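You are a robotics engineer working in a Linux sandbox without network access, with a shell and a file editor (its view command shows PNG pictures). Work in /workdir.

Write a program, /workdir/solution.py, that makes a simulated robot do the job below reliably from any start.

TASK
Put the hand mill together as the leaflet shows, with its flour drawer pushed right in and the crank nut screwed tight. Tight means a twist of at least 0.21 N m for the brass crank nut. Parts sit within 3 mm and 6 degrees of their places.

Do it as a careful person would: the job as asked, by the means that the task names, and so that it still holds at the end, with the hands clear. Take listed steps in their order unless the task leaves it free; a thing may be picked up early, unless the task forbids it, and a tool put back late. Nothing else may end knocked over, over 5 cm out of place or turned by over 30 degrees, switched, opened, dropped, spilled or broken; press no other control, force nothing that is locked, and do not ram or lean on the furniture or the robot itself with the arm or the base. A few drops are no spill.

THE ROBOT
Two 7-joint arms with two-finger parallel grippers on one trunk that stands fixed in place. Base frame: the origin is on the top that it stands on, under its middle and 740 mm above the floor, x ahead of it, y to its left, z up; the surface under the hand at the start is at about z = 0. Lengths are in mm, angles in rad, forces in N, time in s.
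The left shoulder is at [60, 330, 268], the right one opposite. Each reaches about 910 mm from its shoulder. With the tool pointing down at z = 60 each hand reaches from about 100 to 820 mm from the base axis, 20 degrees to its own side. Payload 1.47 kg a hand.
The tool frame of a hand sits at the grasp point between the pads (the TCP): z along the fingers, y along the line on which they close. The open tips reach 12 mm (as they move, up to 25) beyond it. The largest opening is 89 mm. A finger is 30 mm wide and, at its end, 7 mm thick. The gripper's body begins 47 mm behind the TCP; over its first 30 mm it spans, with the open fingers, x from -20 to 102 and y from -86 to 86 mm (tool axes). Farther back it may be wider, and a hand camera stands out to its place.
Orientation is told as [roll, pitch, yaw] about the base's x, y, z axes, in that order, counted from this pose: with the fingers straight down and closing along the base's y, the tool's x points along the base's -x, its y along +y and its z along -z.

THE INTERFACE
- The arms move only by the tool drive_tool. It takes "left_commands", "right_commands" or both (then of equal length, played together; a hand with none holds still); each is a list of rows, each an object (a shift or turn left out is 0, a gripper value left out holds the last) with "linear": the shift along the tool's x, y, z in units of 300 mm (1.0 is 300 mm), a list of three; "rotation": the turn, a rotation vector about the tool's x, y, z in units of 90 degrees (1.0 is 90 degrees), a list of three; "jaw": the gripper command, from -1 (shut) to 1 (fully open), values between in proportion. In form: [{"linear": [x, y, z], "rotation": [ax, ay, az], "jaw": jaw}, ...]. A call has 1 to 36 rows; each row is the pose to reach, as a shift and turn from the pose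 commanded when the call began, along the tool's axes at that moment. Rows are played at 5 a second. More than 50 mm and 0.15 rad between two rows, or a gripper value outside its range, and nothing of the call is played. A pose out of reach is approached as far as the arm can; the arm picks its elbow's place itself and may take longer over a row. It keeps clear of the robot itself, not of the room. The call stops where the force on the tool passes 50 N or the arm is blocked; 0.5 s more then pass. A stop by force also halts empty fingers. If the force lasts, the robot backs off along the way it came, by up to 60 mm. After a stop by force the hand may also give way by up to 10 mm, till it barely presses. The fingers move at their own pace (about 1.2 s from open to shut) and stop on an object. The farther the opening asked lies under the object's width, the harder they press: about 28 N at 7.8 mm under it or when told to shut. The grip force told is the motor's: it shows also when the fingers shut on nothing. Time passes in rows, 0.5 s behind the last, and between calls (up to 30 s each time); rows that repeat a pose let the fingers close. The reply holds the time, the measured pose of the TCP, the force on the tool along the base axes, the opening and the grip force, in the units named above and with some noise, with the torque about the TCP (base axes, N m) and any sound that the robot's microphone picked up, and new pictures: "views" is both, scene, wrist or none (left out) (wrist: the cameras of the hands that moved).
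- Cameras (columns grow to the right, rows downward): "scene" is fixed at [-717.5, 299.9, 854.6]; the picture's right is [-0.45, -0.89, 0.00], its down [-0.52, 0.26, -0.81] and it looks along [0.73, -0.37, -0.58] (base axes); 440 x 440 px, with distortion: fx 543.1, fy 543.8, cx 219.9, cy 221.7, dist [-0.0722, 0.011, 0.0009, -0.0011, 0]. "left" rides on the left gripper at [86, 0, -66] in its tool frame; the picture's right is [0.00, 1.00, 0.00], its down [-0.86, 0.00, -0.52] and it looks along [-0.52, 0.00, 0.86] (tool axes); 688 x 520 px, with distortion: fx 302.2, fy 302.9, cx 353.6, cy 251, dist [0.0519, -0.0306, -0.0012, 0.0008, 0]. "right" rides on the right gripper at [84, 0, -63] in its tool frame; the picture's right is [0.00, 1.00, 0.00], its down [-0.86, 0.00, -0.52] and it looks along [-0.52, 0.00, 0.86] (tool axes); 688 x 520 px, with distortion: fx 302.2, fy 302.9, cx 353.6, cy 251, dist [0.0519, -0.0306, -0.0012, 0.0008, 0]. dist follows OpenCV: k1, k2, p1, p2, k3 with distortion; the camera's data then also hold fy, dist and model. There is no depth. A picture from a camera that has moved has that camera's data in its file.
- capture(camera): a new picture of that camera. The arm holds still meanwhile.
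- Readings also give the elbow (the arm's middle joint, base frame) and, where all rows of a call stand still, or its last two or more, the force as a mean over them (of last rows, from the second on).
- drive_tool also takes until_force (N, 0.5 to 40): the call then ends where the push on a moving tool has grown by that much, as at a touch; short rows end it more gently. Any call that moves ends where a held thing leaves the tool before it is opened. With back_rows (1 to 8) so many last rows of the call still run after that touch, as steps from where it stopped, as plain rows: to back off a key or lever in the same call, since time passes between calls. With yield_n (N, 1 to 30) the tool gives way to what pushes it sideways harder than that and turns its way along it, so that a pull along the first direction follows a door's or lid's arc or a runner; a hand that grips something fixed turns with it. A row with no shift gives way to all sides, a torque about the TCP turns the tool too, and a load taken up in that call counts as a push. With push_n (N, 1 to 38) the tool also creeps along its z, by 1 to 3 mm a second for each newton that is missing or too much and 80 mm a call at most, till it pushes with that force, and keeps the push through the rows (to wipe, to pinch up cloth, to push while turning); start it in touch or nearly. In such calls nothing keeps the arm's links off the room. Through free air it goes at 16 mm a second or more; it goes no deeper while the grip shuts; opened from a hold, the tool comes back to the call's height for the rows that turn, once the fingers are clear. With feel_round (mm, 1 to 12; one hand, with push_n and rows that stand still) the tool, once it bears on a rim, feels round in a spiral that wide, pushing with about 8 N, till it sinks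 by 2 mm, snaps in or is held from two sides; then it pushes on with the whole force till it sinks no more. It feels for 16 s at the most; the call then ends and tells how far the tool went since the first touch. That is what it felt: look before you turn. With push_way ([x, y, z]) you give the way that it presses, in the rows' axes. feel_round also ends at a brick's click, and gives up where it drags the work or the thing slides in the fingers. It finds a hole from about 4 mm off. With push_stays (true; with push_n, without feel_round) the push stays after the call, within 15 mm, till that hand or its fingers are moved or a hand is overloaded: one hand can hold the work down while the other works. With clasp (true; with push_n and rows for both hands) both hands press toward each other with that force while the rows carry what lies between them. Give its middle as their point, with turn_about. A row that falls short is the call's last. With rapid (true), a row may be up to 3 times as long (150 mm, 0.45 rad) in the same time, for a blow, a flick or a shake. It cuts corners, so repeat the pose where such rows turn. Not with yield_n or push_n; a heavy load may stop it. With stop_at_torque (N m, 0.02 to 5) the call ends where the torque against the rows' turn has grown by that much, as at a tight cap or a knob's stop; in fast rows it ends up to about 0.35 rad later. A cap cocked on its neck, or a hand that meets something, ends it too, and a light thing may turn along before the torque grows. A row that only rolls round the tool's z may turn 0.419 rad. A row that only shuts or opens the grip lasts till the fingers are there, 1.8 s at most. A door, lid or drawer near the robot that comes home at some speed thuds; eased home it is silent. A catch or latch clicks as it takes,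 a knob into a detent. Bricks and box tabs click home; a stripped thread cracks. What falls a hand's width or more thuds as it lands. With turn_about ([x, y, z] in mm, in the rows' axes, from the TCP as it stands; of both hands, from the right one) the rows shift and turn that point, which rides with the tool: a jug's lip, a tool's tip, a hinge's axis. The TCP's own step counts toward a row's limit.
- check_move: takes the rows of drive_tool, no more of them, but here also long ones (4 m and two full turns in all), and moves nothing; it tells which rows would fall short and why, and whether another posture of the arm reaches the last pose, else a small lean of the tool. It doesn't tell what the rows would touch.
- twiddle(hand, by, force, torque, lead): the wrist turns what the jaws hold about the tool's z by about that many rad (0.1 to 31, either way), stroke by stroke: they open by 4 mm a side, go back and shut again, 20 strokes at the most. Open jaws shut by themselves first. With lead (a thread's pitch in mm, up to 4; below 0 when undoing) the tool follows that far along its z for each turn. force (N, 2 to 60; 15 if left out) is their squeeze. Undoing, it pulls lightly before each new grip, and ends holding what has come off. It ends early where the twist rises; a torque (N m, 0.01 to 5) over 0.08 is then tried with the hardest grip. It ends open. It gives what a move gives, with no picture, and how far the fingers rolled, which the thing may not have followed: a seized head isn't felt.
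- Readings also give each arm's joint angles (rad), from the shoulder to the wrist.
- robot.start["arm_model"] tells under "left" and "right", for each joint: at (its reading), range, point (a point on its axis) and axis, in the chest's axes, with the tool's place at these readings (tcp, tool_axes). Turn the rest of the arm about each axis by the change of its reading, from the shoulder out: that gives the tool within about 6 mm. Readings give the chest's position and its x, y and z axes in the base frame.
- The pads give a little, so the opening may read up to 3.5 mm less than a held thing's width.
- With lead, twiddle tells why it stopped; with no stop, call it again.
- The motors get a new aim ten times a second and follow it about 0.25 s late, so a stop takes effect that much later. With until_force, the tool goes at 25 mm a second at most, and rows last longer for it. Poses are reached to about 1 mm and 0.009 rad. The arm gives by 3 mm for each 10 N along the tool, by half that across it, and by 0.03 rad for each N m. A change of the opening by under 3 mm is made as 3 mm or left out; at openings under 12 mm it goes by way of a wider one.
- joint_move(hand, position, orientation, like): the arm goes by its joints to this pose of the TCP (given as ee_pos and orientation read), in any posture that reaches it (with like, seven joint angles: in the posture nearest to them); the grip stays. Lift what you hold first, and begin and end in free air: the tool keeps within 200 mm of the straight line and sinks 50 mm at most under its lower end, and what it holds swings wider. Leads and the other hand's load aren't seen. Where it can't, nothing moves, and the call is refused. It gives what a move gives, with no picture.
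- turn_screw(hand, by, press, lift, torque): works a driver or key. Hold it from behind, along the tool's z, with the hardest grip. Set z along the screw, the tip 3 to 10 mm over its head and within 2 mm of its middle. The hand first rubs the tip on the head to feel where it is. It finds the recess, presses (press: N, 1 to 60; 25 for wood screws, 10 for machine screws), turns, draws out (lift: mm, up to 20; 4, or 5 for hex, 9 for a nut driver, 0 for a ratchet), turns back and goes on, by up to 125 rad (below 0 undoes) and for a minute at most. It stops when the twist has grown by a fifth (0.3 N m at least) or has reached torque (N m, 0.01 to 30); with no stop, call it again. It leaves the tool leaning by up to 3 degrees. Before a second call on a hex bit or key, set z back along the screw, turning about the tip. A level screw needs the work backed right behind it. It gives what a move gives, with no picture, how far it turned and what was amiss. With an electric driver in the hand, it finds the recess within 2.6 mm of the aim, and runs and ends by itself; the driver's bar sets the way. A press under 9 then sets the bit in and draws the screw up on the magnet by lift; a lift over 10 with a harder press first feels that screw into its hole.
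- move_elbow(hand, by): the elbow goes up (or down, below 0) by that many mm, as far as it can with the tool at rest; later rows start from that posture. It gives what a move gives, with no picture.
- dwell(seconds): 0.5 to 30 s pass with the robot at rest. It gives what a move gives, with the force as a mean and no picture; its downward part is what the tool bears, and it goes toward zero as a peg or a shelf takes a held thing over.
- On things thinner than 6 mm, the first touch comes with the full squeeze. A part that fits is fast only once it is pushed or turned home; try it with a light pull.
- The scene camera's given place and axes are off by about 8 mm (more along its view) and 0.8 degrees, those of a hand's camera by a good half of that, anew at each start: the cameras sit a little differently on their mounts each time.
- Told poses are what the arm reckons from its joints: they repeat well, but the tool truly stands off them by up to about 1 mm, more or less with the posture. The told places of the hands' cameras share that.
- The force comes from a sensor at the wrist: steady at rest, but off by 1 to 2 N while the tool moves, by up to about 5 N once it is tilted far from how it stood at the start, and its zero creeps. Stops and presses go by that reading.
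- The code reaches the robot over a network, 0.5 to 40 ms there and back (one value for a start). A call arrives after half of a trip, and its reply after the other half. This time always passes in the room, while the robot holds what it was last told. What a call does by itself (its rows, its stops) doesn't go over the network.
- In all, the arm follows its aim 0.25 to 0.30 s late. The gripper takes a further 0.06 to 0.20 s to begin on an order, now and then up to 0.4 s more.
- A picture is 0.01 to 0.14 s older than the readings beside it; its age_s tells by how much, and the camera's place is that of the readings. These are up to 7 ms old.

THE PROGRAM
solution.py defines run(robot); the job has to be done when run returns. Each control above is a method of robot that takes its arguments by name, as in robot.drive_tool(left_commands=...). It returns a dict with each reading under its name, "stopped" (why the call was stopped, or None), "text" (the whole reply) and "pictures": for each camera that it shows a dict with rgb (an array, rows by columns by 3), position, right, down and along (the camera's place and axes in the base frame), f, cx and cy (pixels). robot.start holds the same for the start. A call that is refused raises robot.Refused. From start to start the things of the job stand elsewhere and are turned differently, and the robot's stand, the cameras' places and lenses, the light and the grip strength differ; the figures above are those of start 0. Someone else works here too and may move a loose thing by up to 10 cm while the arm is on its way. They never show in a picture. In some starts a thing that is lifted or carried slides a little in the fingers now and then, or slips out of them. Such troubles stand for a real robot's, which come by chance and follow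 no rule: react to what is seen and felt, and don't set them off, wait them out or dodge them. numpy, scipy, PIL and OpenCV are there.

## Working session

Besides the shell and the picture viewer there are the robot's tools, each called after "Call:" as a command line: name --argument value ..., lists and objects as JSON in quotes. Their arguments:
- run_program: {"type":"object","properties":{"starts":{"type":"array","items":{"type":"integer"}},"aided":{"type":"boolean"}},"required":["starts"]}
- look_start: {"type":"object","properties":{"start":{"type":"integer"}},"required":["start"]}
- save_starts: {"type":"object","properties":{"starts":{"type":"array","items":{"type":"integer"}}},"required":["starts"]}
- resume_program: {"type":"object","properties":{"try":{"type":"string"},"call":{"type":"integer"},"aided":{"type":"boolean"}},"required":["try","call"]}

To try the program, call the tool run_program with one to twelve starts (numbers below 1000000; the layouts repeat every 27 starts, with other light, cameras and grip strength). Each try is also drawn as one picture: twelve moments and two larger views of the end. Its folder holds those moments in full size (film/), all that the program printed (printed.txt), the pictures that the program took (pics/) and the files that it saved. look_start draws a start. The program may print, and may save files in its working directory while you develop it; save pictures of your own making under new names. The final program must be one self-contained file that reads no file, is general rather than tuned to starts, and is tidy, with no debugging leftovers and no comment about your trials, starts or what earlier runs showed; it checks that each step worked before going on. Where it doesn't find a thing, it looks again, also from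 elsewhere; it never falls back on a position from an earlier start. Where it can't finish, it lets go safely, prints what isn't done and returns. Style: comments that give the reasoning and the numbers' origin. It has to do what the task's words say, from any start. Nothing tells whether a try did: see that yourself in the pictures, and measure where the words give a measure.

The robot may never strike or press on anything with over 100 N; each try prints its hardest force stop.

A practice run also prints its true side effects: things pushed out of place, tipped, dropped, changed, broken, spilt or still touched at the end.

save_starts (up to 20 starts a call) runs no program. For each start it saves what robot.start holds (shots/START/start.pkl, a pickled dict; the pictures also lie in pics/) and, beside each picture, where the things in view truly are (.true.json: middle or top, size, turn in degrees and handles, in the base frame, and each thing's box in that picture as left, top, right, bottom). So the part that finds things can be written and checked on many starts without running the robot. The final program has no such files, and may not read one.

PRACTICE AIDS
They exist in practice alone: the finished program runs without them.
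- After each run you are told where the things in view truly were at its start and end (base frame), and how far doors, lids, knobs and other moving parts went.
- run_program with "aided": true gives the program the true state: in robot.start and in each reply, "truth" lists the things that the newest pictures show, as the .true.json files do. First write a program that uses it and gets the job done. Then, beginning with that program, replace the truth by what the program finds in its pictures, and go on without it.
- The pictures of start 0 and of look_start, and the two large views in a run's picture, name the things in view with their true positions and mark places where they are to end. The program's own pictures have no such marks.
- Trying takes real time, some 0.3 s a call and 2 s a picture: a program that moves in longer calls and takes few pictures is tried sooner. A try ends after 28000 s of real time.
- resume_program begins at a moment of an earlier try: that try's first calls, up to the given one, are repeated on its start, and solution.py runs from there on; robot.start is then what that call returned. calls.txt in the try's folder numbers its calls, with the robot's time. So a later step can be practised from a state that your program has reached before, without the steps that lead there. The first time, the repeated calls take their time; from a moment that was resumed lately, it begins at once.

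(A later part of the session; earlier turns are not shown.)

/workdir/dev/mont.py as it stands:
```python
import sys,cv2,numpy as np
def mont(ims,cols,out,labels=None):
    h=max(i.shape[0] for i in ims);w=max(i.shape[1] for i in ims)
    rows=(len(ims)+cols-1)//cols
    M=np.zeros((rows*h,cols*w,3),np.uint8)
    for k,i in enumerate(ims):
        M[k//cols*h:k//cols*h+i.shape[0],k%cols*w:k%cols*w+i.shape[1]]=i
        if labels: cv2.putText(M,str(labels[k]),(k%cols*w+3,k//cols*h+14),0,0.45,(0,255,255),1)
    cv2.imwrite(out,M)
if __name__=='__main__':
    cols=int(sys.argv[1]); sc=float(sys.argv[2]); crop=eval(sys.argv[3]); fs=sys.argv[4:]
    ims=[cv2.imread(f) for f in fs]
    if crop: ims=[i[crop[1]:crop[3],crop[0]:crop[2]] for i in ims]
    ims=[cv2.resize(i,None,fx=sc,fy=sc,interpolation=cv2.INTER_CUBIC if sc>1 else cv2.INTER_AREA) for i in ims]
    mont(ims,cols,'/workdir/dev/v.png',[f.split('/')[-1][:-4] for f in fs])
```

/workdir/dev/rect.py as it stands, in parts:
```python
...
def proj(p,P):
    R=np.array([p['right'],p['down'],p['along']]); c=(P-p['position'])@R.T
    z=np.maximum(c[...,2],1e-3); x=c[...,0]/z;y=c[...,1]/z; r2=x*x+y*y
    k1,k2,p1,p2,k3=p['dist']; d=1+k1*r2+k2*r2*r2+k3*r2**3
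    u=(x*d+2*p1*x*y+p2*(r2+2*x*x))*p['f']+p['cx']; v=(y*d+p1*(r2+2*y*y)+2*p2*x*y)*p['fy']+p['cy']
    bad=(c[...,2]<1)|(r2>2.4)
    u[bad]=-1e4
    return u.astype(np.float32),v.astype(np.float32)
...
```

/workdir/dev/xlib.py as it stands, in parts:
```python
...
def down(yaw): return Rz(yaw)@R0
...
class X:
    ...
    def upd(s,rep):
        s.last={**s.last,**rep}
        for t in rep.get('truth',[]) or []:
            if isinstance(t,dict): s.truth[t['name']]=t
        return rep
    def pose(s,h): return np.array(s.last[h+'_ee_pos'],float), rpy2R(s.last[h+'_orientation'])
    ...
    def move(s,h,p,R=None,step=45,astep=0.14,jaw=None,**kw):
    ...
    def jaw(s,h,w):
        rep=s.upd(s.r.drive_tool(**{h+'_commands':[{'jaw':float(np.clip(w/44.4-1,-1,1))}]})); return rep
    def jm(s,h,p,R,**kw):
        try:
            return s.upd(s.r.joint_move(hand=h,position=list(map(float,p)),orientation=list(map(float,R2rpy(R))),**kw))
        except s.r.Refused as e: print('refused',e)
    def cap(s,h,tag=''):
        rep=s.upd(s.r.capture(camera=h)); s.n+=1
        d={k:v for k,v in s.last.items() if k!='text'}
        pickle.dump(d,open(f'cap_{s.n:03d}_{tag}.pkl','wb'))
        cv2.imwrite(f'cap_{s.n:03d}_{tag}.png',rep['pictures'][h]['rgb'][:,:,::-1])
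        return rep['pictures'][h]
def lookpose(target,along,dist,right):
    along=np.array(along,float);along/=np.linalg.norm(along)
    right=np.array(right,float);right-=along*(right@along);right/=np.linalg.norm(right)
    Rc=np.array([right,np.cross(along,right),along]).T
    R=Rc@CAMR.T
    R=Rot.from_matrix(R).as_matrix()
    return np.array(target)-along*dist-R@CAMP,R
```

View /workdir/dev/v.png

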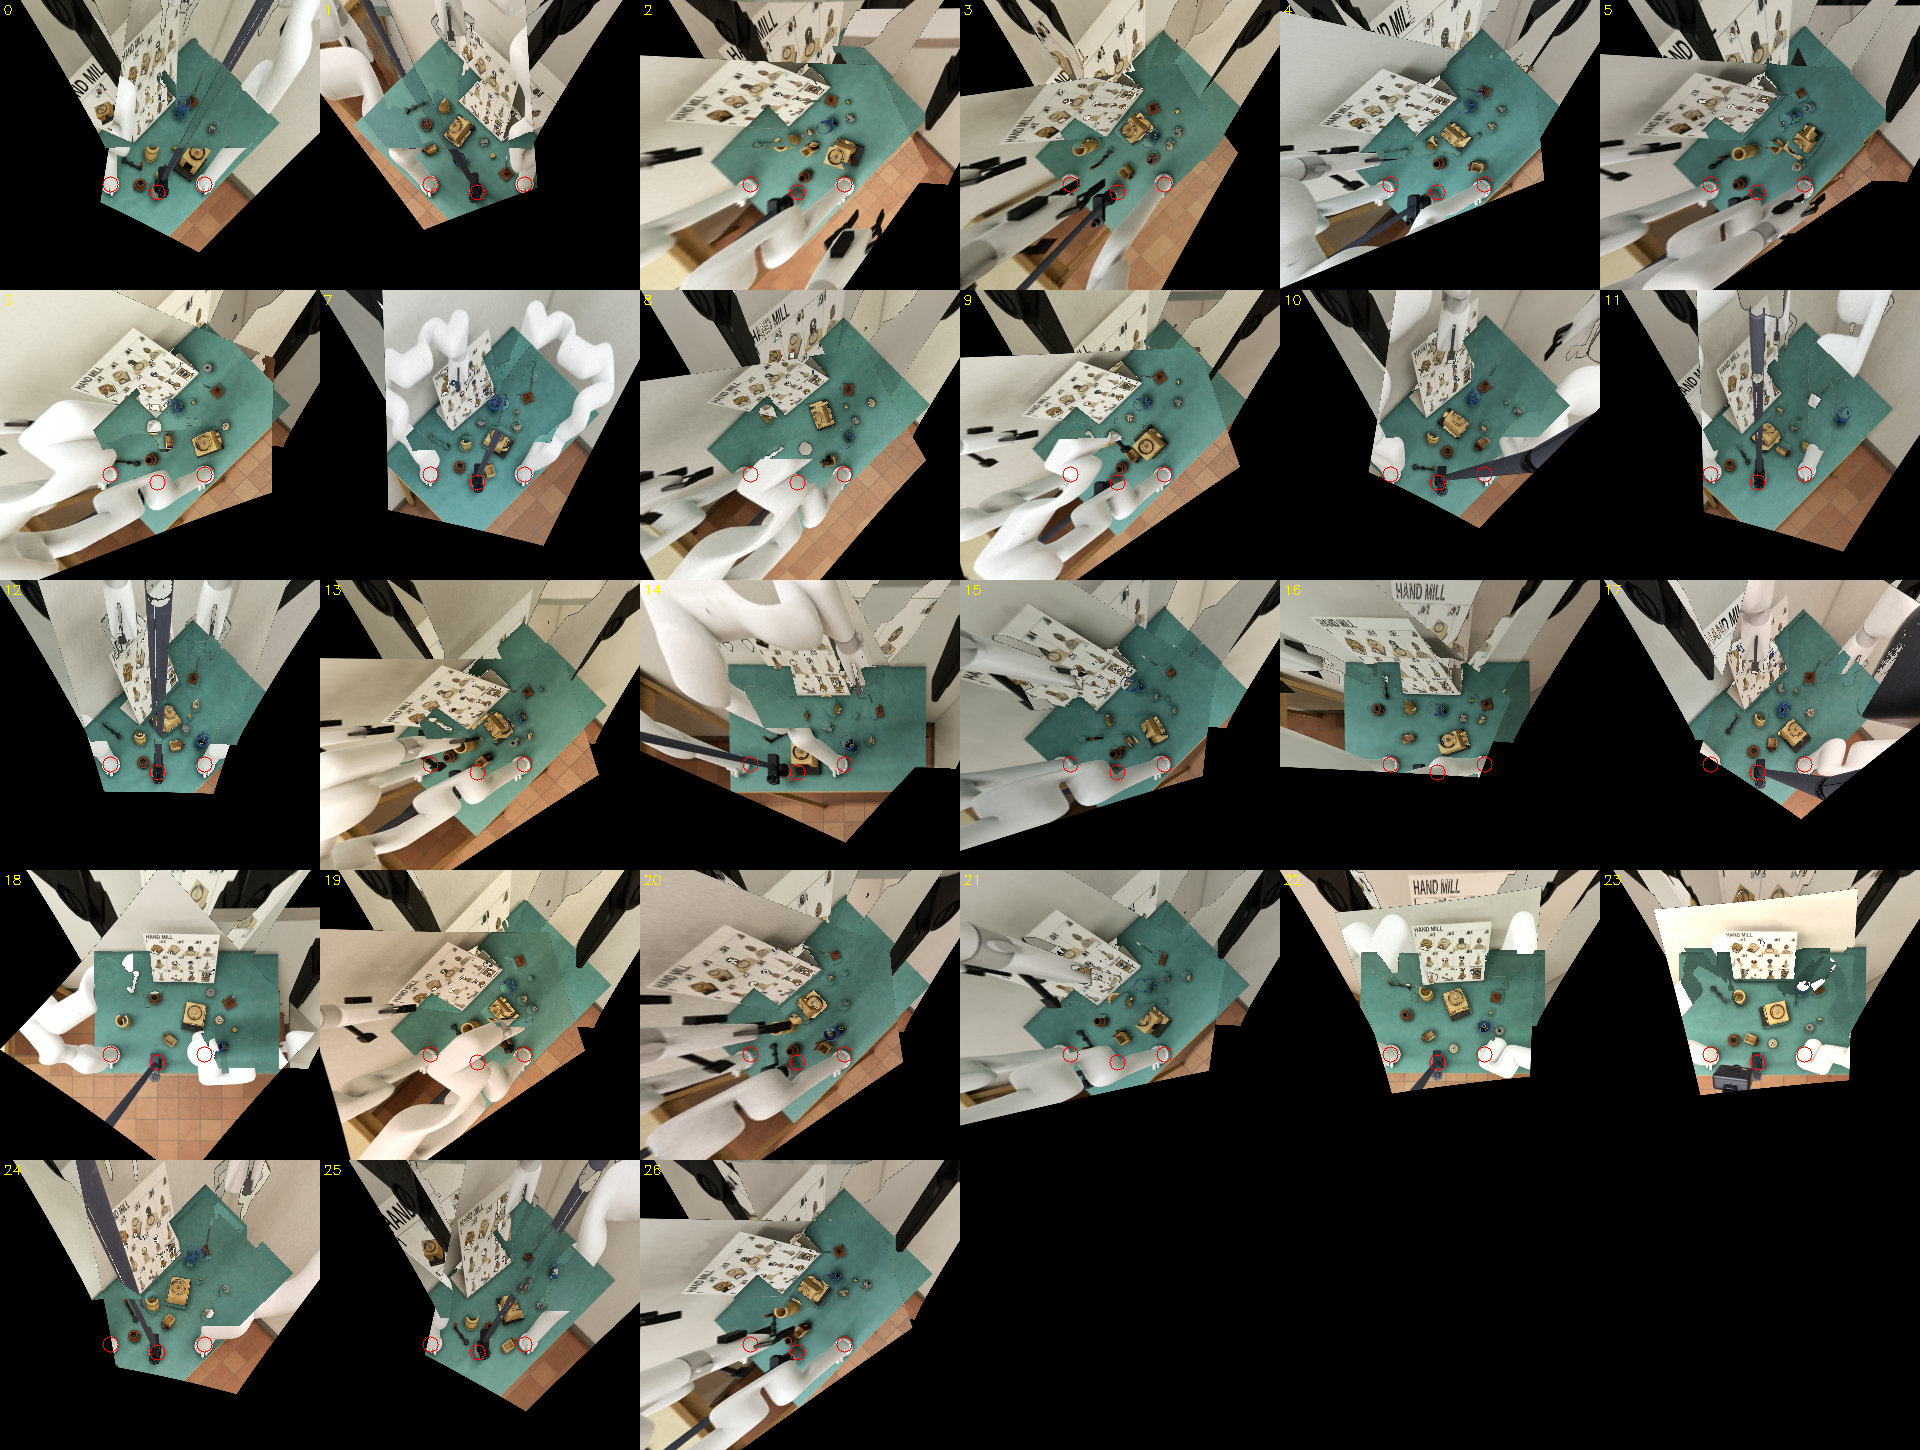

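```bash
cd /workdir; cat > dev/k0.py <<'E'
import pickle,numpy as np
from scipy.spatial.transform import Rotation as Rot
np.set_printoptions(precision=3,suppress=True,linewidth=150)
for s in (0,7):
  st=pickle.load(open(f'shots/{s}/start.pkl','rb'))
  for h in ('left','right'):
    m=st['arm_model'][h]; R=np.eye(3); t=np.zeros(3); P=[];A=[]
    for p,a,q in zip(m['point'],m['axis'],m['at']):
        p=np.array(p);a=np.array(a)/np.linalg.norm(a)
        P.append(R@p+t);A.append(R@a)
        r=Rot.from_rotvec(-q*a).as_matrix(); t=t+R@(p-r@p); R=R@r
    print(h); print(np.hstack([P,A])); print(R@m['tcp']+t); print(R@np.array(m['tool_axes']).T)
E
python3 dev/k0.py | head -50
```

```text
left
[[ 60.    330.      0.      0.      0.     -1.   ]
 [ 60.    330.      0.      0.      1.      0.   ]
 [ 60.023 330.055 293.001  -0.     -0.     -1.   ]
 [112.48  329.984 293.06    0.      1.      0.   ]
 [ 34.942 329.992 635.608   0.      0.     -1.   ]
 [ 34.942 329.992 635.608   0.      1.      0.   ]
 [-41.049 329.989 732.647   0.      0.     -1.   ]]
[-41.043 329.925 882.447]
[[-1. -0. -0.]
 [ 0. -1. -0.]
 [-0. -0.  1.]]
right
[[  60.    -330.       0.       0.       0.       1.   ]
 [  60.    -330.       0.       0.       1.       0.   ]
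 [  60.001 -329.942  293.004    0.      -0.       1.   ]
 [ 112.502 -329.999  293.071    0.       1.      -0.   ]
 [  35.118 -329.954  635.606    0.       0.       1.   ]
 [  35.118 -329.954  635.606   -0.       1.      -0.   ]
 [ -40.864 -329.884  732.603    0.       0.       1.   ]]
[ -40.918 -329.788  882.403]
[[-1.  0.  0.]
 [-0. -1.  0.]
 [ 0.  0.  1.]]
left
[[ 60.    330.      0.      0.      0.     -1.   ]
 [ 60.    330.      0.      0.      1.      0.   ]
 [ 60.004 330.033 293.062   0.      0.     -1.   ]
 [112.476 329.966 292.983   0.      1.     -0.   ]
 [ 34.96  330.017 635.447   0.      0.     -1.   ]
 [ 34.96  330.017 635.447  -0.      1.     -0.   ]
 [-41.049 329.977 732.383   0.     -0.     -1.   ]]
[-41.052 329.949 882.183]
[[-1.  0. -0.]
 [-0. -1.  0.]
 [-0.  0.  1.]]
right
[[  60.    -330.       0.       0.       0.       1.   ]
 [  60.    -330.       0.      -0.       1.       0.   ]
 [  60.03  -329.98   293.051    0.      -0.       1.   ]
 [ 112.561 -329.97   293.042   -0.       1.       0.   ]
 [  35.153 -330.074  635.533    0.      -0.       1.   ]
 [  35.153 -330.074  635.533   -0.       1.       0.   ]
 [ -40.874 -330.089  732.451   -0.      -0.       1.   ]]
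[ -40.912 -330.159  882.251]
[[-1.  0. -0.]
 [-0. -1. -0.]
 [-0. -0.  1.]]
```

```bash
cd /workdir; mkdir -p dev/src; cat > dev/kin0.py <<'E'
UPPER=np.array([52.5,0,293.]); FORE=np.array([-77.5,0,342.5]); WRIST=np.array([-76,0,246.8])
FLIP=np.diag([-1.,-1,1])
LO=np.array([-3.054,-2.024,-3.054,-0.05,-3.054,-1.658,-3.054]); HI=np.array([3.054,2.059,3.054,3.159,3.054,3.106,3.054])
SH={'left':np.array([60,330,268.]),'right':np.array([60,-330,268.])}
SG={'left':np.array([-1,1,-1,1,-1,1,-1.]),'right':np.ones(7)}
def rz(a):
    a=np.asarray(a,float);c,s=np.cos(a),np.sin(a);R=np.zeros(a.shape+(3,3));R[...,0,0]=R[...,1,1]=c;R[...,1,0]=s;R[...,0,1]=-s;R[...,2,2]=1;return R
def ry(a):
    a=np.asarray(a,float);c,s=np.cos(a),np.sin(a);R=np.zeros(a.shape+(3,3));R[...,0,0]=R[...,2,2]=c;R[...,0,2]=s;R[...,2,0]=-s;R[...,1,1]=1;return R
def frames(h,q):
    q=np.asarray(q,float);Rs=[];R=np.eye(3)
    for j in range(7):
        R=R@(ry if j%2 else rz)(q[...,j]);Rs.append(R)
    S=SH[h]+0*q[...,:3];E=S+Rs[2]@UPPER;W=E+Rs[3]@FORE;T=W+Rs[5]@WRIST
    Rs[6]=Rs[6]@FLIP
    return np.stack([S,S,E,E,W,W,T],-2),np.stack(Rs,-3)
def fk(h,q):
    o,R=frames(h,q);return o[...,6,:],R[...,6,:,:]
def wrap(a): return (a+np.pi)%(2*np.pi)-np.pi
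def ik(h,p,R,q7=None):
    q7=np.linspace(-3.0,3.0,241) if q7 is None else np.asarray(q7)
    R6=R@FLIP@rz(-q7);v=p-R6@WRIST-SH[h];U=np.linalg.norm(UPPER);F=np.linalg.norm(FORE)
    c=((v*v).sum(-1)-U*U-F*F)/(2*U*F);ok=abs(c)<1
    q4=np.arctan2(52.5,293)+np.arctan2(77.5,342.5)+np.arccos(np.clip(c,-1,1))
    v4=ry(-q4)@UPPER+FORE;x6,z6=R6[...,0],R6[...,2];a=(v*z6).sum(-1);b=-(v*x6).sum(-1)
    k=v4[:,2]/np.hypot(a,b);ok&=abs(k)<1;out=[]
    for s in(1,-1):
        q6=wrap(np.arctan2(b,a)+s*np.arccos(np.clip(k,-1,1)));c6,s6=np.cos(q6)[:,None],np.sin(q6)[:,None]
        f=z6*c6-x6*s6;x5=z6*s6+x6*c6;x4=(v-v4[:,2:]*f)/v4[:,:1];y4=np.cross(f,x4)
        q5=np.arctan2((x5*y4).sum(-1),(x5*x4).sum(-1));R3=np.stack([x4,y4,f],-1)@ry(-q4)
        for t in(1,-1):
            q=np.stack([np.arctan2(t*R3[:,1,2],t*R3[:,0,2]),t*np.arccos(np.clip(R3[:,2,2],-1,1)),np.arctan2(t*R3[:,2,1],-t*R3[:,2,0]),q4,q5,q6,q7],-1)
            out.append(q[ok])
    q=np.concatenate(out);return q[((q>LO)&(q<HI)).all(1)]
def best(h,p,R):
    q=ik(h,np.array(p,float),R)
    if not len(q): return None
    m=np.minimum(q-LO,HI-q);c=q[:,2]**2+q[:,4]**2+20*(np.maximum(0,0.4-m)**2).sum(1)
    return q[np.argmin(c)]
def jq(x,h): return np.array(x.last[h+'_joint angles'])*SG[h]
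def goq(x,h,q):
    p,R=fk(h,q);t=x.last['t'];rep=x.jm(h,p,R,like=list(map(float,q*SG[h])))
    pm,Rm=x.pose(h)
    print('jm',h,'dt %.1f'%(x.last['t']-t),'dq',np.round(jq(x,h)-q,2),'dp',np.round(pm-p,1),'da',np.round(Rot.from_matrix(Rm@R.T).as_rotvec(),3),rep and rep['stopped'])
    return rep
E
cat > dev/e3.py <<'E'
def run(robot):
    np.set_printoptions(suppress=True,linewidth=200)
    x=X(robot)
    for h in('left','right'):
        p,R=fk(h,jq(x,h)); print(p-x.pose(h)[0], Rot.from_matrix(R@x.pose(h)[1].T).as_rotvec())
    r=goq(x,'right',best('right',[380,-330,250],down(np.pi))); print(r['text'])
    x.cap('scene','arm')
    for k,(cam,tgt) in enumerate([([330,80,420],[250,-330,400]),([400,-60,330],[380,-330,330]),([280,80,330],[60,-330,200]),([300,150,330],[-60,0,200]),([250,60,200],[0,0,50])]):
        al=np.array(tgt,float)-cam; rt=np.cross([0,0,1.],al)
        p,R=lookpose(np.array(cam,float),al,0,rt)
        q=best('left',p,R)
        if q is None: print('no ik',k); continue
        goq(x,'left',q); x.cap('left','arm')
        if k==1:
            for yaw in (np.pi/2+0.0,-np.pi/2):
                goq(x,'right',best('right',[380,-330,250],down(yaw))); x.cap('left','arm')
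            x.jaw('right',30); x.cap('left','arm'); x.cap('right','arm'); x.jaw('right',89)
            goq(x,'right',best('right',[380,-330,250],down(np.pi)))
    goq(x,'left',best('left',[330,330,330],down(np.pi))); x.cap('scene','arm')
    h='right'
    goq(x,h,best(h,[400,-300,250],down(np.pi)))
    p0,R0_=x.pose(h); cmd=np.zeros(3)
    for d in [(0,0,0),(0,0,0),(1,0,0),(1,0,0),(0.3,0,0),(0.3,0,0),(-0.5,0,0),(-0.5,0,0),(0,0.5,0),(0,0.5,0),(0,-2,0),(0,0,20),(0,0,0),(0,0,20),(0,0,-40),(0,0,0),(30,0,0),(0,0,0),(-30,0,0),(0,0,0)]:
        cmd+=d
        x.upd(robot.drive_tool(right_commands=[{'linear':[v/300 for v in d]}]))
        p,R=x.pose(h); print(d,np.round(R0_.T@(p-p0)-cmd,2),np.round(Rot.from_matrix(R0_.T@R).as_rotvec(),3),jq(x,h),x.last['t'])
    for z in (100,300,100,300):
        x.move(h,[400,-300,z]); print(z,x.pose(h)[0],jq(x,h))
    for p in ([600,-300,300],[400,-100,300],[300,-500,300],[400,-300,300]):
        x.move(h,p); print(x.pose(h)[0],jq(x,h))
    for yaw in (2,1,0.6,2,3.14,4.2,5.2,5.8,4.2):
        x.move(h,[400,-300,300],down(yaw)); print(yaw,x.pose(h)[0],jq(x,h))
E
cat dev/xlib.py dev/kin0.py dev/e3.py > solution.py
```

```text
(no output)
```

Call:
run_program --starts '[14]'

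```text
start 14: the program ran to its end; ended at 85 s after 61 calls; force stops 0; side effects: none; picture: runs/007_start14/film.png
truly, at the start (base frame, mm): hand mill base middle [88.0, -135.0, 49.0], turned -91.0 degrees; flour drawer middle [266.0, -129.0, 20.0], turned -26.0 degrees; grey bed stone middle [308.0, -261.0, 12.0], turned 58.0 degrees; beige runner stone middle [221.0, -540.0, 20.0], turned 108.0 degrees; stone casing middle [433.0, -303.0, 33.0], turned -70.0 degrees; mill cover middle [393.0, -92.0, 14.0], turned 116.0 degrees; blue hopper middle [175.0, -423.0, 30.0], turned 107.0 degrees; drive shaft middle [420.0, -592.0, 80.0], turned -78.0 degrees; mill crank middle [252.0, 64.0, 23.0], turned 121.0 degrees; brass crank nut middle [393.0, -450.0, 9.0], turned -143.0 degrees; mill leaflet middle [626.0, -206.0, 133.0], turned -89.0 degrees; shaft holder middle [420.0, -592.0, 20.0], turned -78.0 degrees
truly, at the end (base frame, mm): hand mill base middle [88.0, -135.0, 49.0], turned -91.0 degrees; flour drawer middle [266.0, -129.0, 20.0], turned -26.0 degrees; grey bed stone middle [308.0, -261.0, 12.0], turned 58.0 degrees; beige runner stone middle [221.0, -540.0, 20.0], turned 108.0 degrees; stone casing middle [433.0, -303.0, 33.0], turned -70.0 degrees; mill cover middle [393.0, -92.0, 14.0], turned 116.0 degrees; blue hopper middle [175.0, -423.0, 30.0], turned 107.0 degrees; drive shaft middle [420.0, -592.0, 80.0], turned -78.0 degrees; brass crank nut middle [393.0, -450.0, 9.0], turned -143.0 degrees; mill leaflet middle [626.0, -206.0, 133.0], turned -89.0 degrees; shaft holder middle [420.0, -592.0, 20.0], turned -78.0 degrees
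0.002 0.001] [ 0.108 -0.447 -0.021  2.407 -0.009  1.182  0.094] 39.5
(0, -2, 0) [-0.2  0.5  0.1] [0.002 0.002 0.001] [ 0.11  -0.447 -0.017  2.407 -0.009  1.182  0.098] 40.3
(0, 0, 20) [-0.56 -0.14  0.2 ] [ 0.002 -0.     0.001] [ 0.11  -0.431 -0.016  2.454 -0.007  1.121  0.098] 41.0
(0, 0, 0) [-0.56 -0.04 -0.1 ] [0.002 0.002 0.001] [ 0.11  -0.433 -0.017  2.454 -0.007  1.121  0.098] 41.8
(0, 0, 20) [ 0.28  0.62 -0.1 ] [ 0.002 -0.     0.001] [ 0.108 -0.41  -0.017  2.494 -0.009  1.059  0.096] 42.6
(0, 0, -40) [-0.5 -0.3 -0.2] [0.002 0.004 0.001] [ 0.108 -0.45  -0.014  2.409 -0.007  1.182  0.098] 43.4
(0, 0, 0) [-0.3  -0.3  -0.11] [0.002 0.002 0.001] [ 0.108 -0.447 -0.016  2.407 -0.007  1.182  0.098] 44.2
(30, 0, 0) [ 0.3   0.21 -0.37] [ 0.002 -0.     0.001] [ 0.106 -0.337 -0.021  2.316 -0.007  1.166  0.089] 45.0
(0, 0, 0) [ 0.2   0.11 -0.37] [0.002 0.002 0.001] [ 0.106 -0.339 -0.021  2.318 -0.007  1.162  0.089] 45.8
(-30, 0, 0) [-0.6  0.3 -0.1] [0.002 0.004 0.001] [ 0.106 -0.45  -0.014  2.409 -0.007  1.182  0.096] 46.6
(0, 0, 0) [-0.6  0.4  0.1] [0.002 0.002 0.001] [ 0.106 -0.449 -0.014  2.407 -0.007  1.183  0.096] 47.4
100 [ 400.1 -299.7   99.9] [ 0.105 -0.206 -0.016  2.67  -0.005  0.681  0.093]
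300 [ 399.5 -300.5  300.5] [ 0.099 -0.471 -0.009  2.279 -0.005  1.333  0.091]
100 [ 400.3 -300.4  100.4] [ 0.096 -0.209 -0.009  2.672 -0.002  0.679  0.089]
300 [ 399.5 -299.3  299.1] [ 0.093 -0.471 -0.002  2.285 -0.002  1.328  0.091]
[ 601.2 -300.1  299.7] [ 0.073  0.222 -0.021  1.559  0.005  1.365  0.052]
[398.9 -99.5 300.1] [ 0.321 -0.243  0.248  2.079  0.058  1.297  0.545]
[ 301.  -499.7  299.2] [ 0.04  -0.737 -0.469  2.384 -0.312  1.443 -0.278]
move right [ 400 -300  300] err 2.3 0.002 None [0.0, 0.1, -0.1]
[ 399.5 -301.9  301.2] [ 0.223 -0.475 -0.113  2.279 -0.052  1.337  0.136]
2 [ 400.  -298.4  299.5] [ 0.028 -0.469  0.052  2.281  0.026  1.33   1.213]
1 [ 400.2 -300.7  300.3] [-0.175 -0.483  0.209  2.279  0.101  1.335  2.126]
0.6 [ 400.2 -299.6  299.9] [-0.26  -0.489  0.281  2.274  0.131  1.342  2.506]
2 [ 400.1 -300.4  299.5] [ 0.007 -0.471  0.065  2.283  0.031  1.33   1.189]
3.14 [ 399.3 -299.6  300.8] [ 0.244 -0.475 -0.124  2.278 -0.059  1.337  0.152]
4.2 [ 400.5 -300.2  299.1] [ 0.442 -0.496 -0.286  2.283 -0.136  1.333 -0.84 ]
5.2 [ 400.2 -299.8  300.1] [ 0.661 -0.531 -0.454  2.272 -0.229  1.363 -1.738]
5.8 [ 400.2 -300.1  300.3] [ 0.789 -0.567 -0.546  2.269 -0.29   1.381 -2.288]
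4.2 [ 399.4 -299.6  299.7] [ 0.454 -0.496 -0.293  2.279 -0.14   1.342 -0.836]
```

```bash
cd /workdir; head -52 runs/007_start14/printed.txt | grep -v '^left_\|^chest'; python3 dev/mont.py 4 0.7 None runs/007_start14/cap*.png
```

```text
[ 0.36316262 -0.04725852  0.26226383] [-0.00005534 -0.00184293 -0.00166883]
[ 0.35925975 -0.03470506 -0.35805262] [0.00065395 0.00016508 0.00143329]
jm right dt 2.9 dq [-0.   -0.    0.    0.01 -0.   -0.01  0.  ] dp [-0.2  0.  -0.7] da [-0.004 -0.004  0.   ] None
t: 2.9
right_ee_pos: [379.8, -330.0, 249.3]
right_orientation: [0.004, 0.004, 3.142]
right_contact_force: [-0.4, -0.1, 0.2]
right_moment: [0.01, -0.08, 0.01]
right_grip_width: 88.9
right_grasp_force: 0.0
right_joint angles: [-0.003, -0.536, 0.005, 2.475, 0.0, 1.199, 0.0]
right_elbow: [-43.9, -329.1, 547.1]
jm left dt 5.8 dq [ 0.06  0.03 -0.03 -0.   -0.07  0.02  0.06] dp [0.1 0.3 0.1] da [-0.002  0.002  0.   ] None
jm left dt 1.7 dq [ 0.06  0.   -0.05 -0.   -0.01  0.01  0.01] dp [ 0.5  0.5 -0.6] da [-0.003  0.002 -0.002] None
jm right dt 2.6 dq [-0.02  0.    0.02 -0.    0.01 -0.   -0.  ] dp [ 0.1  0.  -0.1] da [-0.002  0.002 -0.004] None
jm right dt 4.3 dq [ 0.02 -0.   -0.02  0.   -0.01 -0.    0.01] dp [-0.1  0.1 -0.1] da [-0.    -0.001 -0.002] None
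jm right dt 2.6 dq [ 0.  0. -0.  0. -0.  0.  0.] dp [-0.2 -0.1 -0. ] da [ 0.     0.    -0.002] None
jm left dt 1.5 dq [ 0. -0. -0.  0. -0. -0.  0.] dp [-0.5 -0.2 -0.5] da [-0.003 -0.002  0.   ] None
jm left dt 1.8 dq [ 0.01 -0.   -0.01  0.   -0.    0.    0.  ] dp [-0.4  0.3  0.4] da [-0.001 -0.003 -0.002] None
jm left dt 1.5 dq [ 0.05  0.01 -0.04 -0.01 -0.01  0.01  0.01] dp [ 0.5 -0.1  0.4] da [0.004 0.003 0.002] None
jm left dt 2.1 dq [-0. -0.  0.  0. -0. -0.  0.] dp [-0.2  0.1  0.4] da [-0.005 -0.002 -0.002] None
jm right dt 1.0 dq [-0.01  0.    0.01 -0.    0.    0.   -0.  ] dp [ 0.1  0.2 -0.2] da [-0.002  0.002  0.   ] None
(0, 0, 0) [-0.3 -0.   0. ] [0.002 0.002 0.001] [ 0.11  -0.452 -0.017  2.412 -0.009  1.183  0.096] 32.4
(0, 0, 0) [-0.3 -0.   0. ] [0.002 0.002 0.001] [ 0.11  -0.452 -0.017  2.41  -0.009  1.183  0.096] 33.1
(1, 0, 0) [-0.4  0.7  0.1] [0.002 0.002 0.001] [ 0.11  -0.45  -0.019  2.409 -0.009  1.183  0.094] 33.9
(1, 0, 0) [0.3 0.4 0.1] [ 0.002 -0.     0.001] [ 0.11  -0.443 -0.019  2.405 -0.009  1.182  0.094] 34.7
(0.3, 0, 0) [-0.1  0.5 -0. ] [0.002 0.002 0.001] [ 0.11  -0.445 -0.019  2.405 -0.009  1.182  0.094] 35.5
(0.3, 0, 0) [-0.4  0.5 -0. ] [0.002 0.002 0.001] [ 0.11  -0.445 -0.019  2.405 -0.009  1.182  0.094] 36.3
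(-0.5, 0, 0) [ 0.1  0.5 -0. ] [0.002 0.002 0.001] [ 0.11  -0.445 -0.019  2.405 -0.009  1.182  0.094] 37.1
(-0.5, 0, 0) [-0.1 -0.4 -0.1] [0.002 0.002 0.001] [ 0.11  -0.447 -0.017  2.407 -0.009  1.182  0.096] 37.9
(0, 0.5, 0) [-0.3  0.6  0.2] [0.002 0.002 0.001] [ 0.108 -0.447 -0.021  2.407 -0.009  1.182  0.094] 38.7
(0, 0.5, 0) [-0.2  0.1  0.2] [0.002 0.002 0.001] [ 0.108 -0.447 -0.021  2.407 -0.009  1.182  0.094] 39.5
(0, -2, 0) [-0.2  0.5  0.1] [0.002 0.002 0.001] [ 0.11  -0.447 -0.017  2.407 -0.009  1.182  0.098] 40.3
(0, 0, 20) [-0.56 -0.14  0.2 ] [ 0.002 -0.     0.001] [ 0.11  -0.431 -0.016  2.454 -0.007  1.121  0.098] 41.0
(0, 0, 0) [-0.56 -0.04 -0.1 ] [0.002 0.002 0.001] [ 0.11  -0.433 -0.017  2.454 -0.007  1.121  0.098] 41.8
(0, 0, 20) [ 0.28  0.62 -0.1 ] [ 0.002 -0.     0.001] [ 0.108 -0.41  -0.017  2.494 -0.009  1.059  0.096] 42.6
(0, 0, -40) [-0.5 -0.3 -0.2] [0.002 0.004 0.001] [ 0.108 -0.45  -0.014  2.409 -0.007  1.182  0.098] 43.4
(0, 0, 0) [-0.3  -0.3  -0.11] [0.002 0.002 0.001] [ 0.108 -0.447 -0.016  2.407 -0.007  1.182  0.098] 44.2
(30, 0, 0) [ 0.3   0.21 -0.37] [ 0.002 -0.     0.001] [ 0.106 -0.337 -0.021  2.316 -0.007  1.166  0.089] 45.0
(0, 0, 0) [ 0.2   0.11 -0.37] [0.002 0.002 0.001] [ 0.106 -0.339 -0.021  2.318 -0.007  1.162  0.089] 45.8
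(-30, 0, 0) [-0.6  0.3 -0.1] [0.002 0.004 0.001] [ 0.106 -0.45  -0.014  2.409 -0.007  1.182  0.096] 46.6
(0, 0, 0) [-0.6  0.4  0.1] [0.002 0.002 0.001] [ 0.106 -0.449 -0.014  2.407 -0.007  1.183  0.096] 47.4
```

View /workdir/dev/v.png

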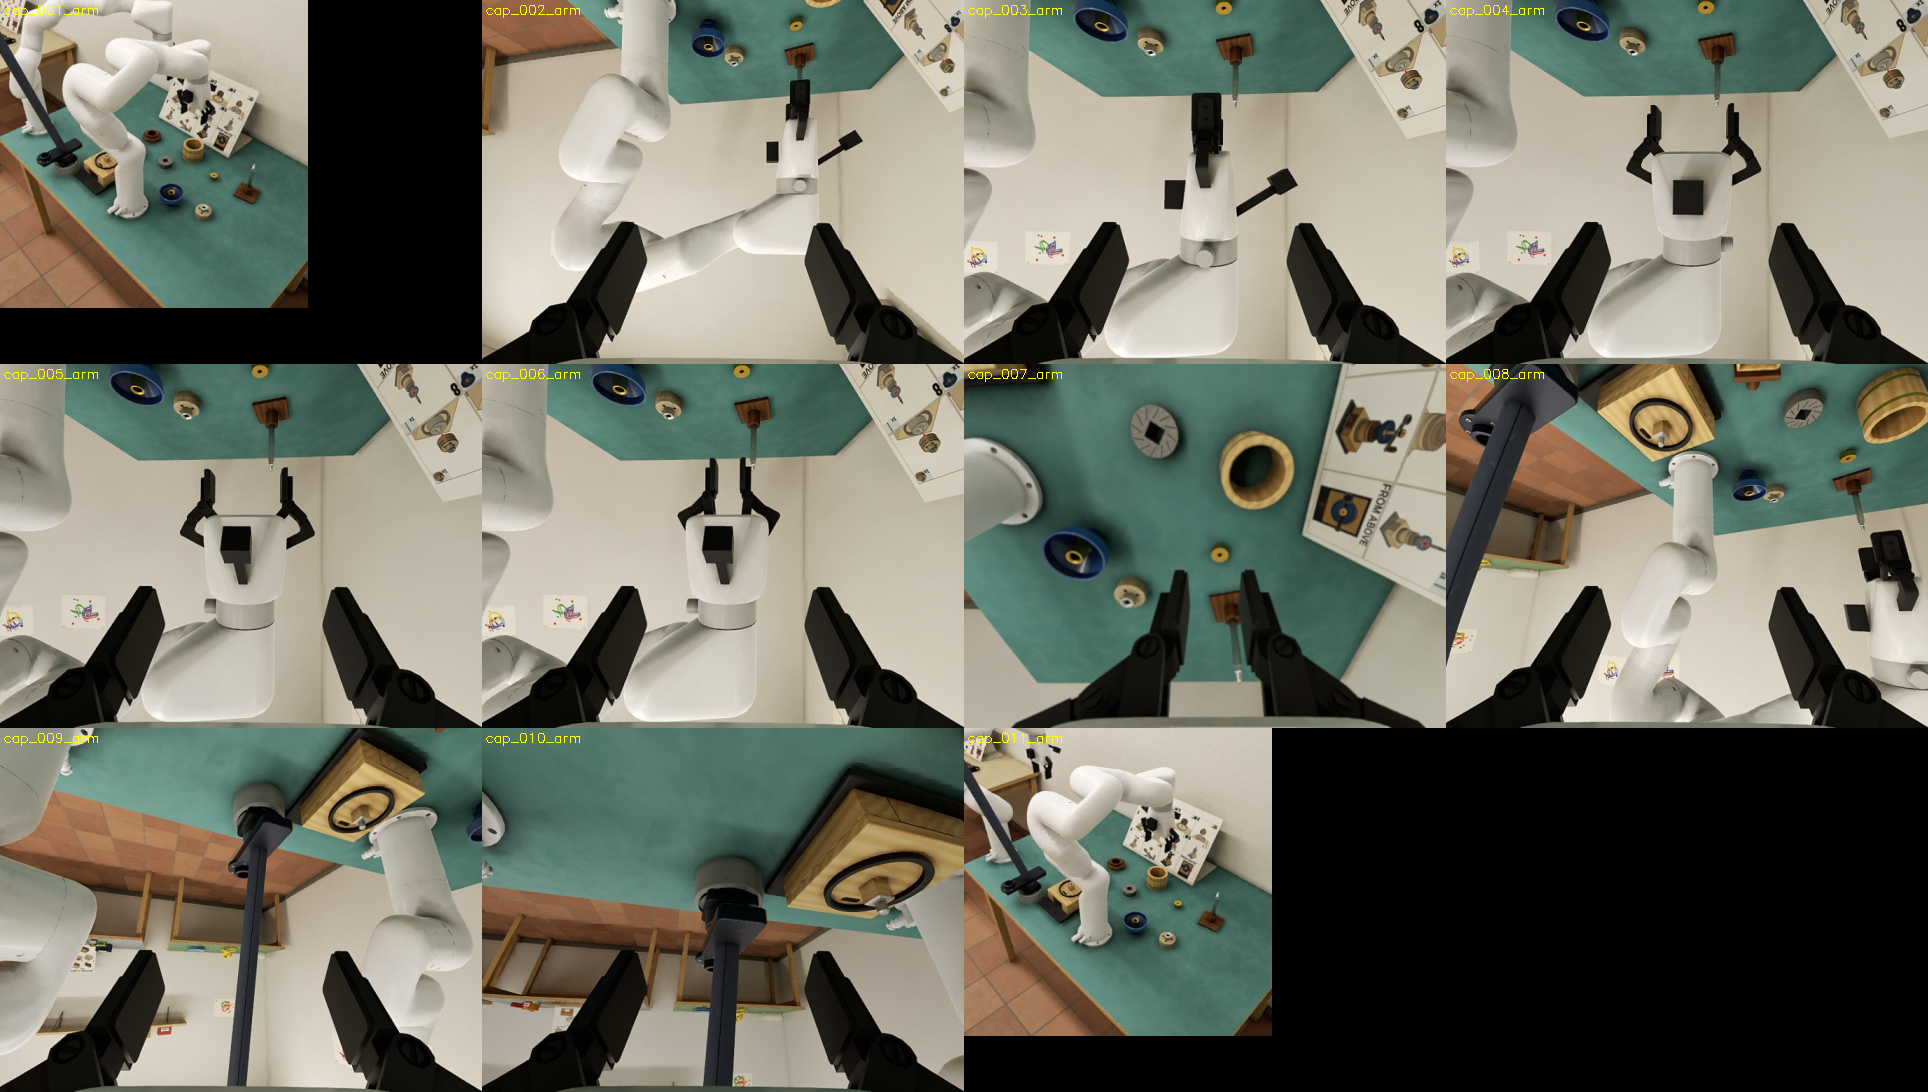

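```bash
cd /workdir; cat > dev/sph.py <<'E'
import sys,pickle; sys.path.insert(0,'dev')
exec(open('dev/xlib.py').read()); exec(open('dev/kin0.py').read())
from rect import proj; from mont import mont
def line(l,a,b,r0,r1,n): return [(l,*(np.array(a)+(np.array(b)-a)*t),r0+(r1-r0)*t) for t in np.linspace(0,1,n)]
SP=(line(0,(0,0,-240),(0,0,-90),50,50,4)+line(0,(0,-15,-55),(0,-25,0),52,55,2)
 +line(1,(0,45,0),(0,50,110),55,52,3)+line(1,(0,20,150),(0,0,190),52,48,2)
 +line(2,(-52,0,-70),(0,-25,0),48,54,3)
 +line(3,(0,45,0),(-70,45,60),52,48,3)+line(3,(-77,20,110),(-77,0,170),46,42,2)
 +line(4,(0,0,-130),(0,35,0),42,44,4)
 +line(5,(0,-20,0),(-76,0,10),44,44,3)+line(5,(-76,0,45),(-76,0,80),42,40,2))
SP=np.array(SP,float)
MAST=np.array(line(0,(0,0,10),(0,0,10),50,50,1)+line(0,(20,0,85),(-90,0,85),38,38,3)+line(0,(-20,0,100),(-260,0,600),22,22,10),float)
def draw(im,p,C,r,col):
    u,v=proj(p,C); d=np.linalg.norm(C-p['position'],axis=1)
    for c,rr in zip(C,r):
        w=c-p['position'];D=np.linalg.norm(w);w=w/D
        if D<rr*1.1: continue
        a=np.cross(w,[0,0,1.]);a/=np.linalg.norm(a);b=np.cross(w,a);t=np.linspace(0,6.283,30)[:,None]
        u,v=proj(p,c+rr*D/np.sqrt(D*D-rr*rr)*(a*np.cos(t)+b*np.sin(t)))
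        if u.min()>-2000: cv2.polylines(im,[np.stack([u,v],1).astype(np.int32)],False,col,1)
ims=[]
def show(d,c):
    p=d['pictures'][c]; im=p['rgb'][:,:,::-1].copy()
    for h in('left','right'):
        if h==c: continue
        o,R=frames(h,np.array(d[h+'_joint angles'])*SG[h]);L=SP[:,0].astype(int)
        C=o[L]+np.einsum('nij,nj->ni',R[L],SP[:,1:4])
        for l in range(7): draw(im,p,C[L==l],SP[L==l,4],[(255,0,0),(0,0,255),(0,160,0),(255,0,255),(0,140,255),(160,160,0),(0,0,0)][l])
    draw(im,p,MAST[:,1:4],MAST[:,4],(0,255,255))
    ims.append(im if c!='scene' else cv2.resize(im,(520,520)))
for k,c in((2,'left'),(8,'left'),(9,'left'),(11,'scene')): show(pickle.load(open(f'runs/007_start14/cap_{k:03d}_arm.pkl','rb')),c)
for s in(7,2,0,6,1): show(pickle.load(open(f'shots/{s}/start.pkl','rb')),'scene')
mont(ims,3,'dev/v.png')
E
python3 dev/sph.py
```

```text
(no output)
```

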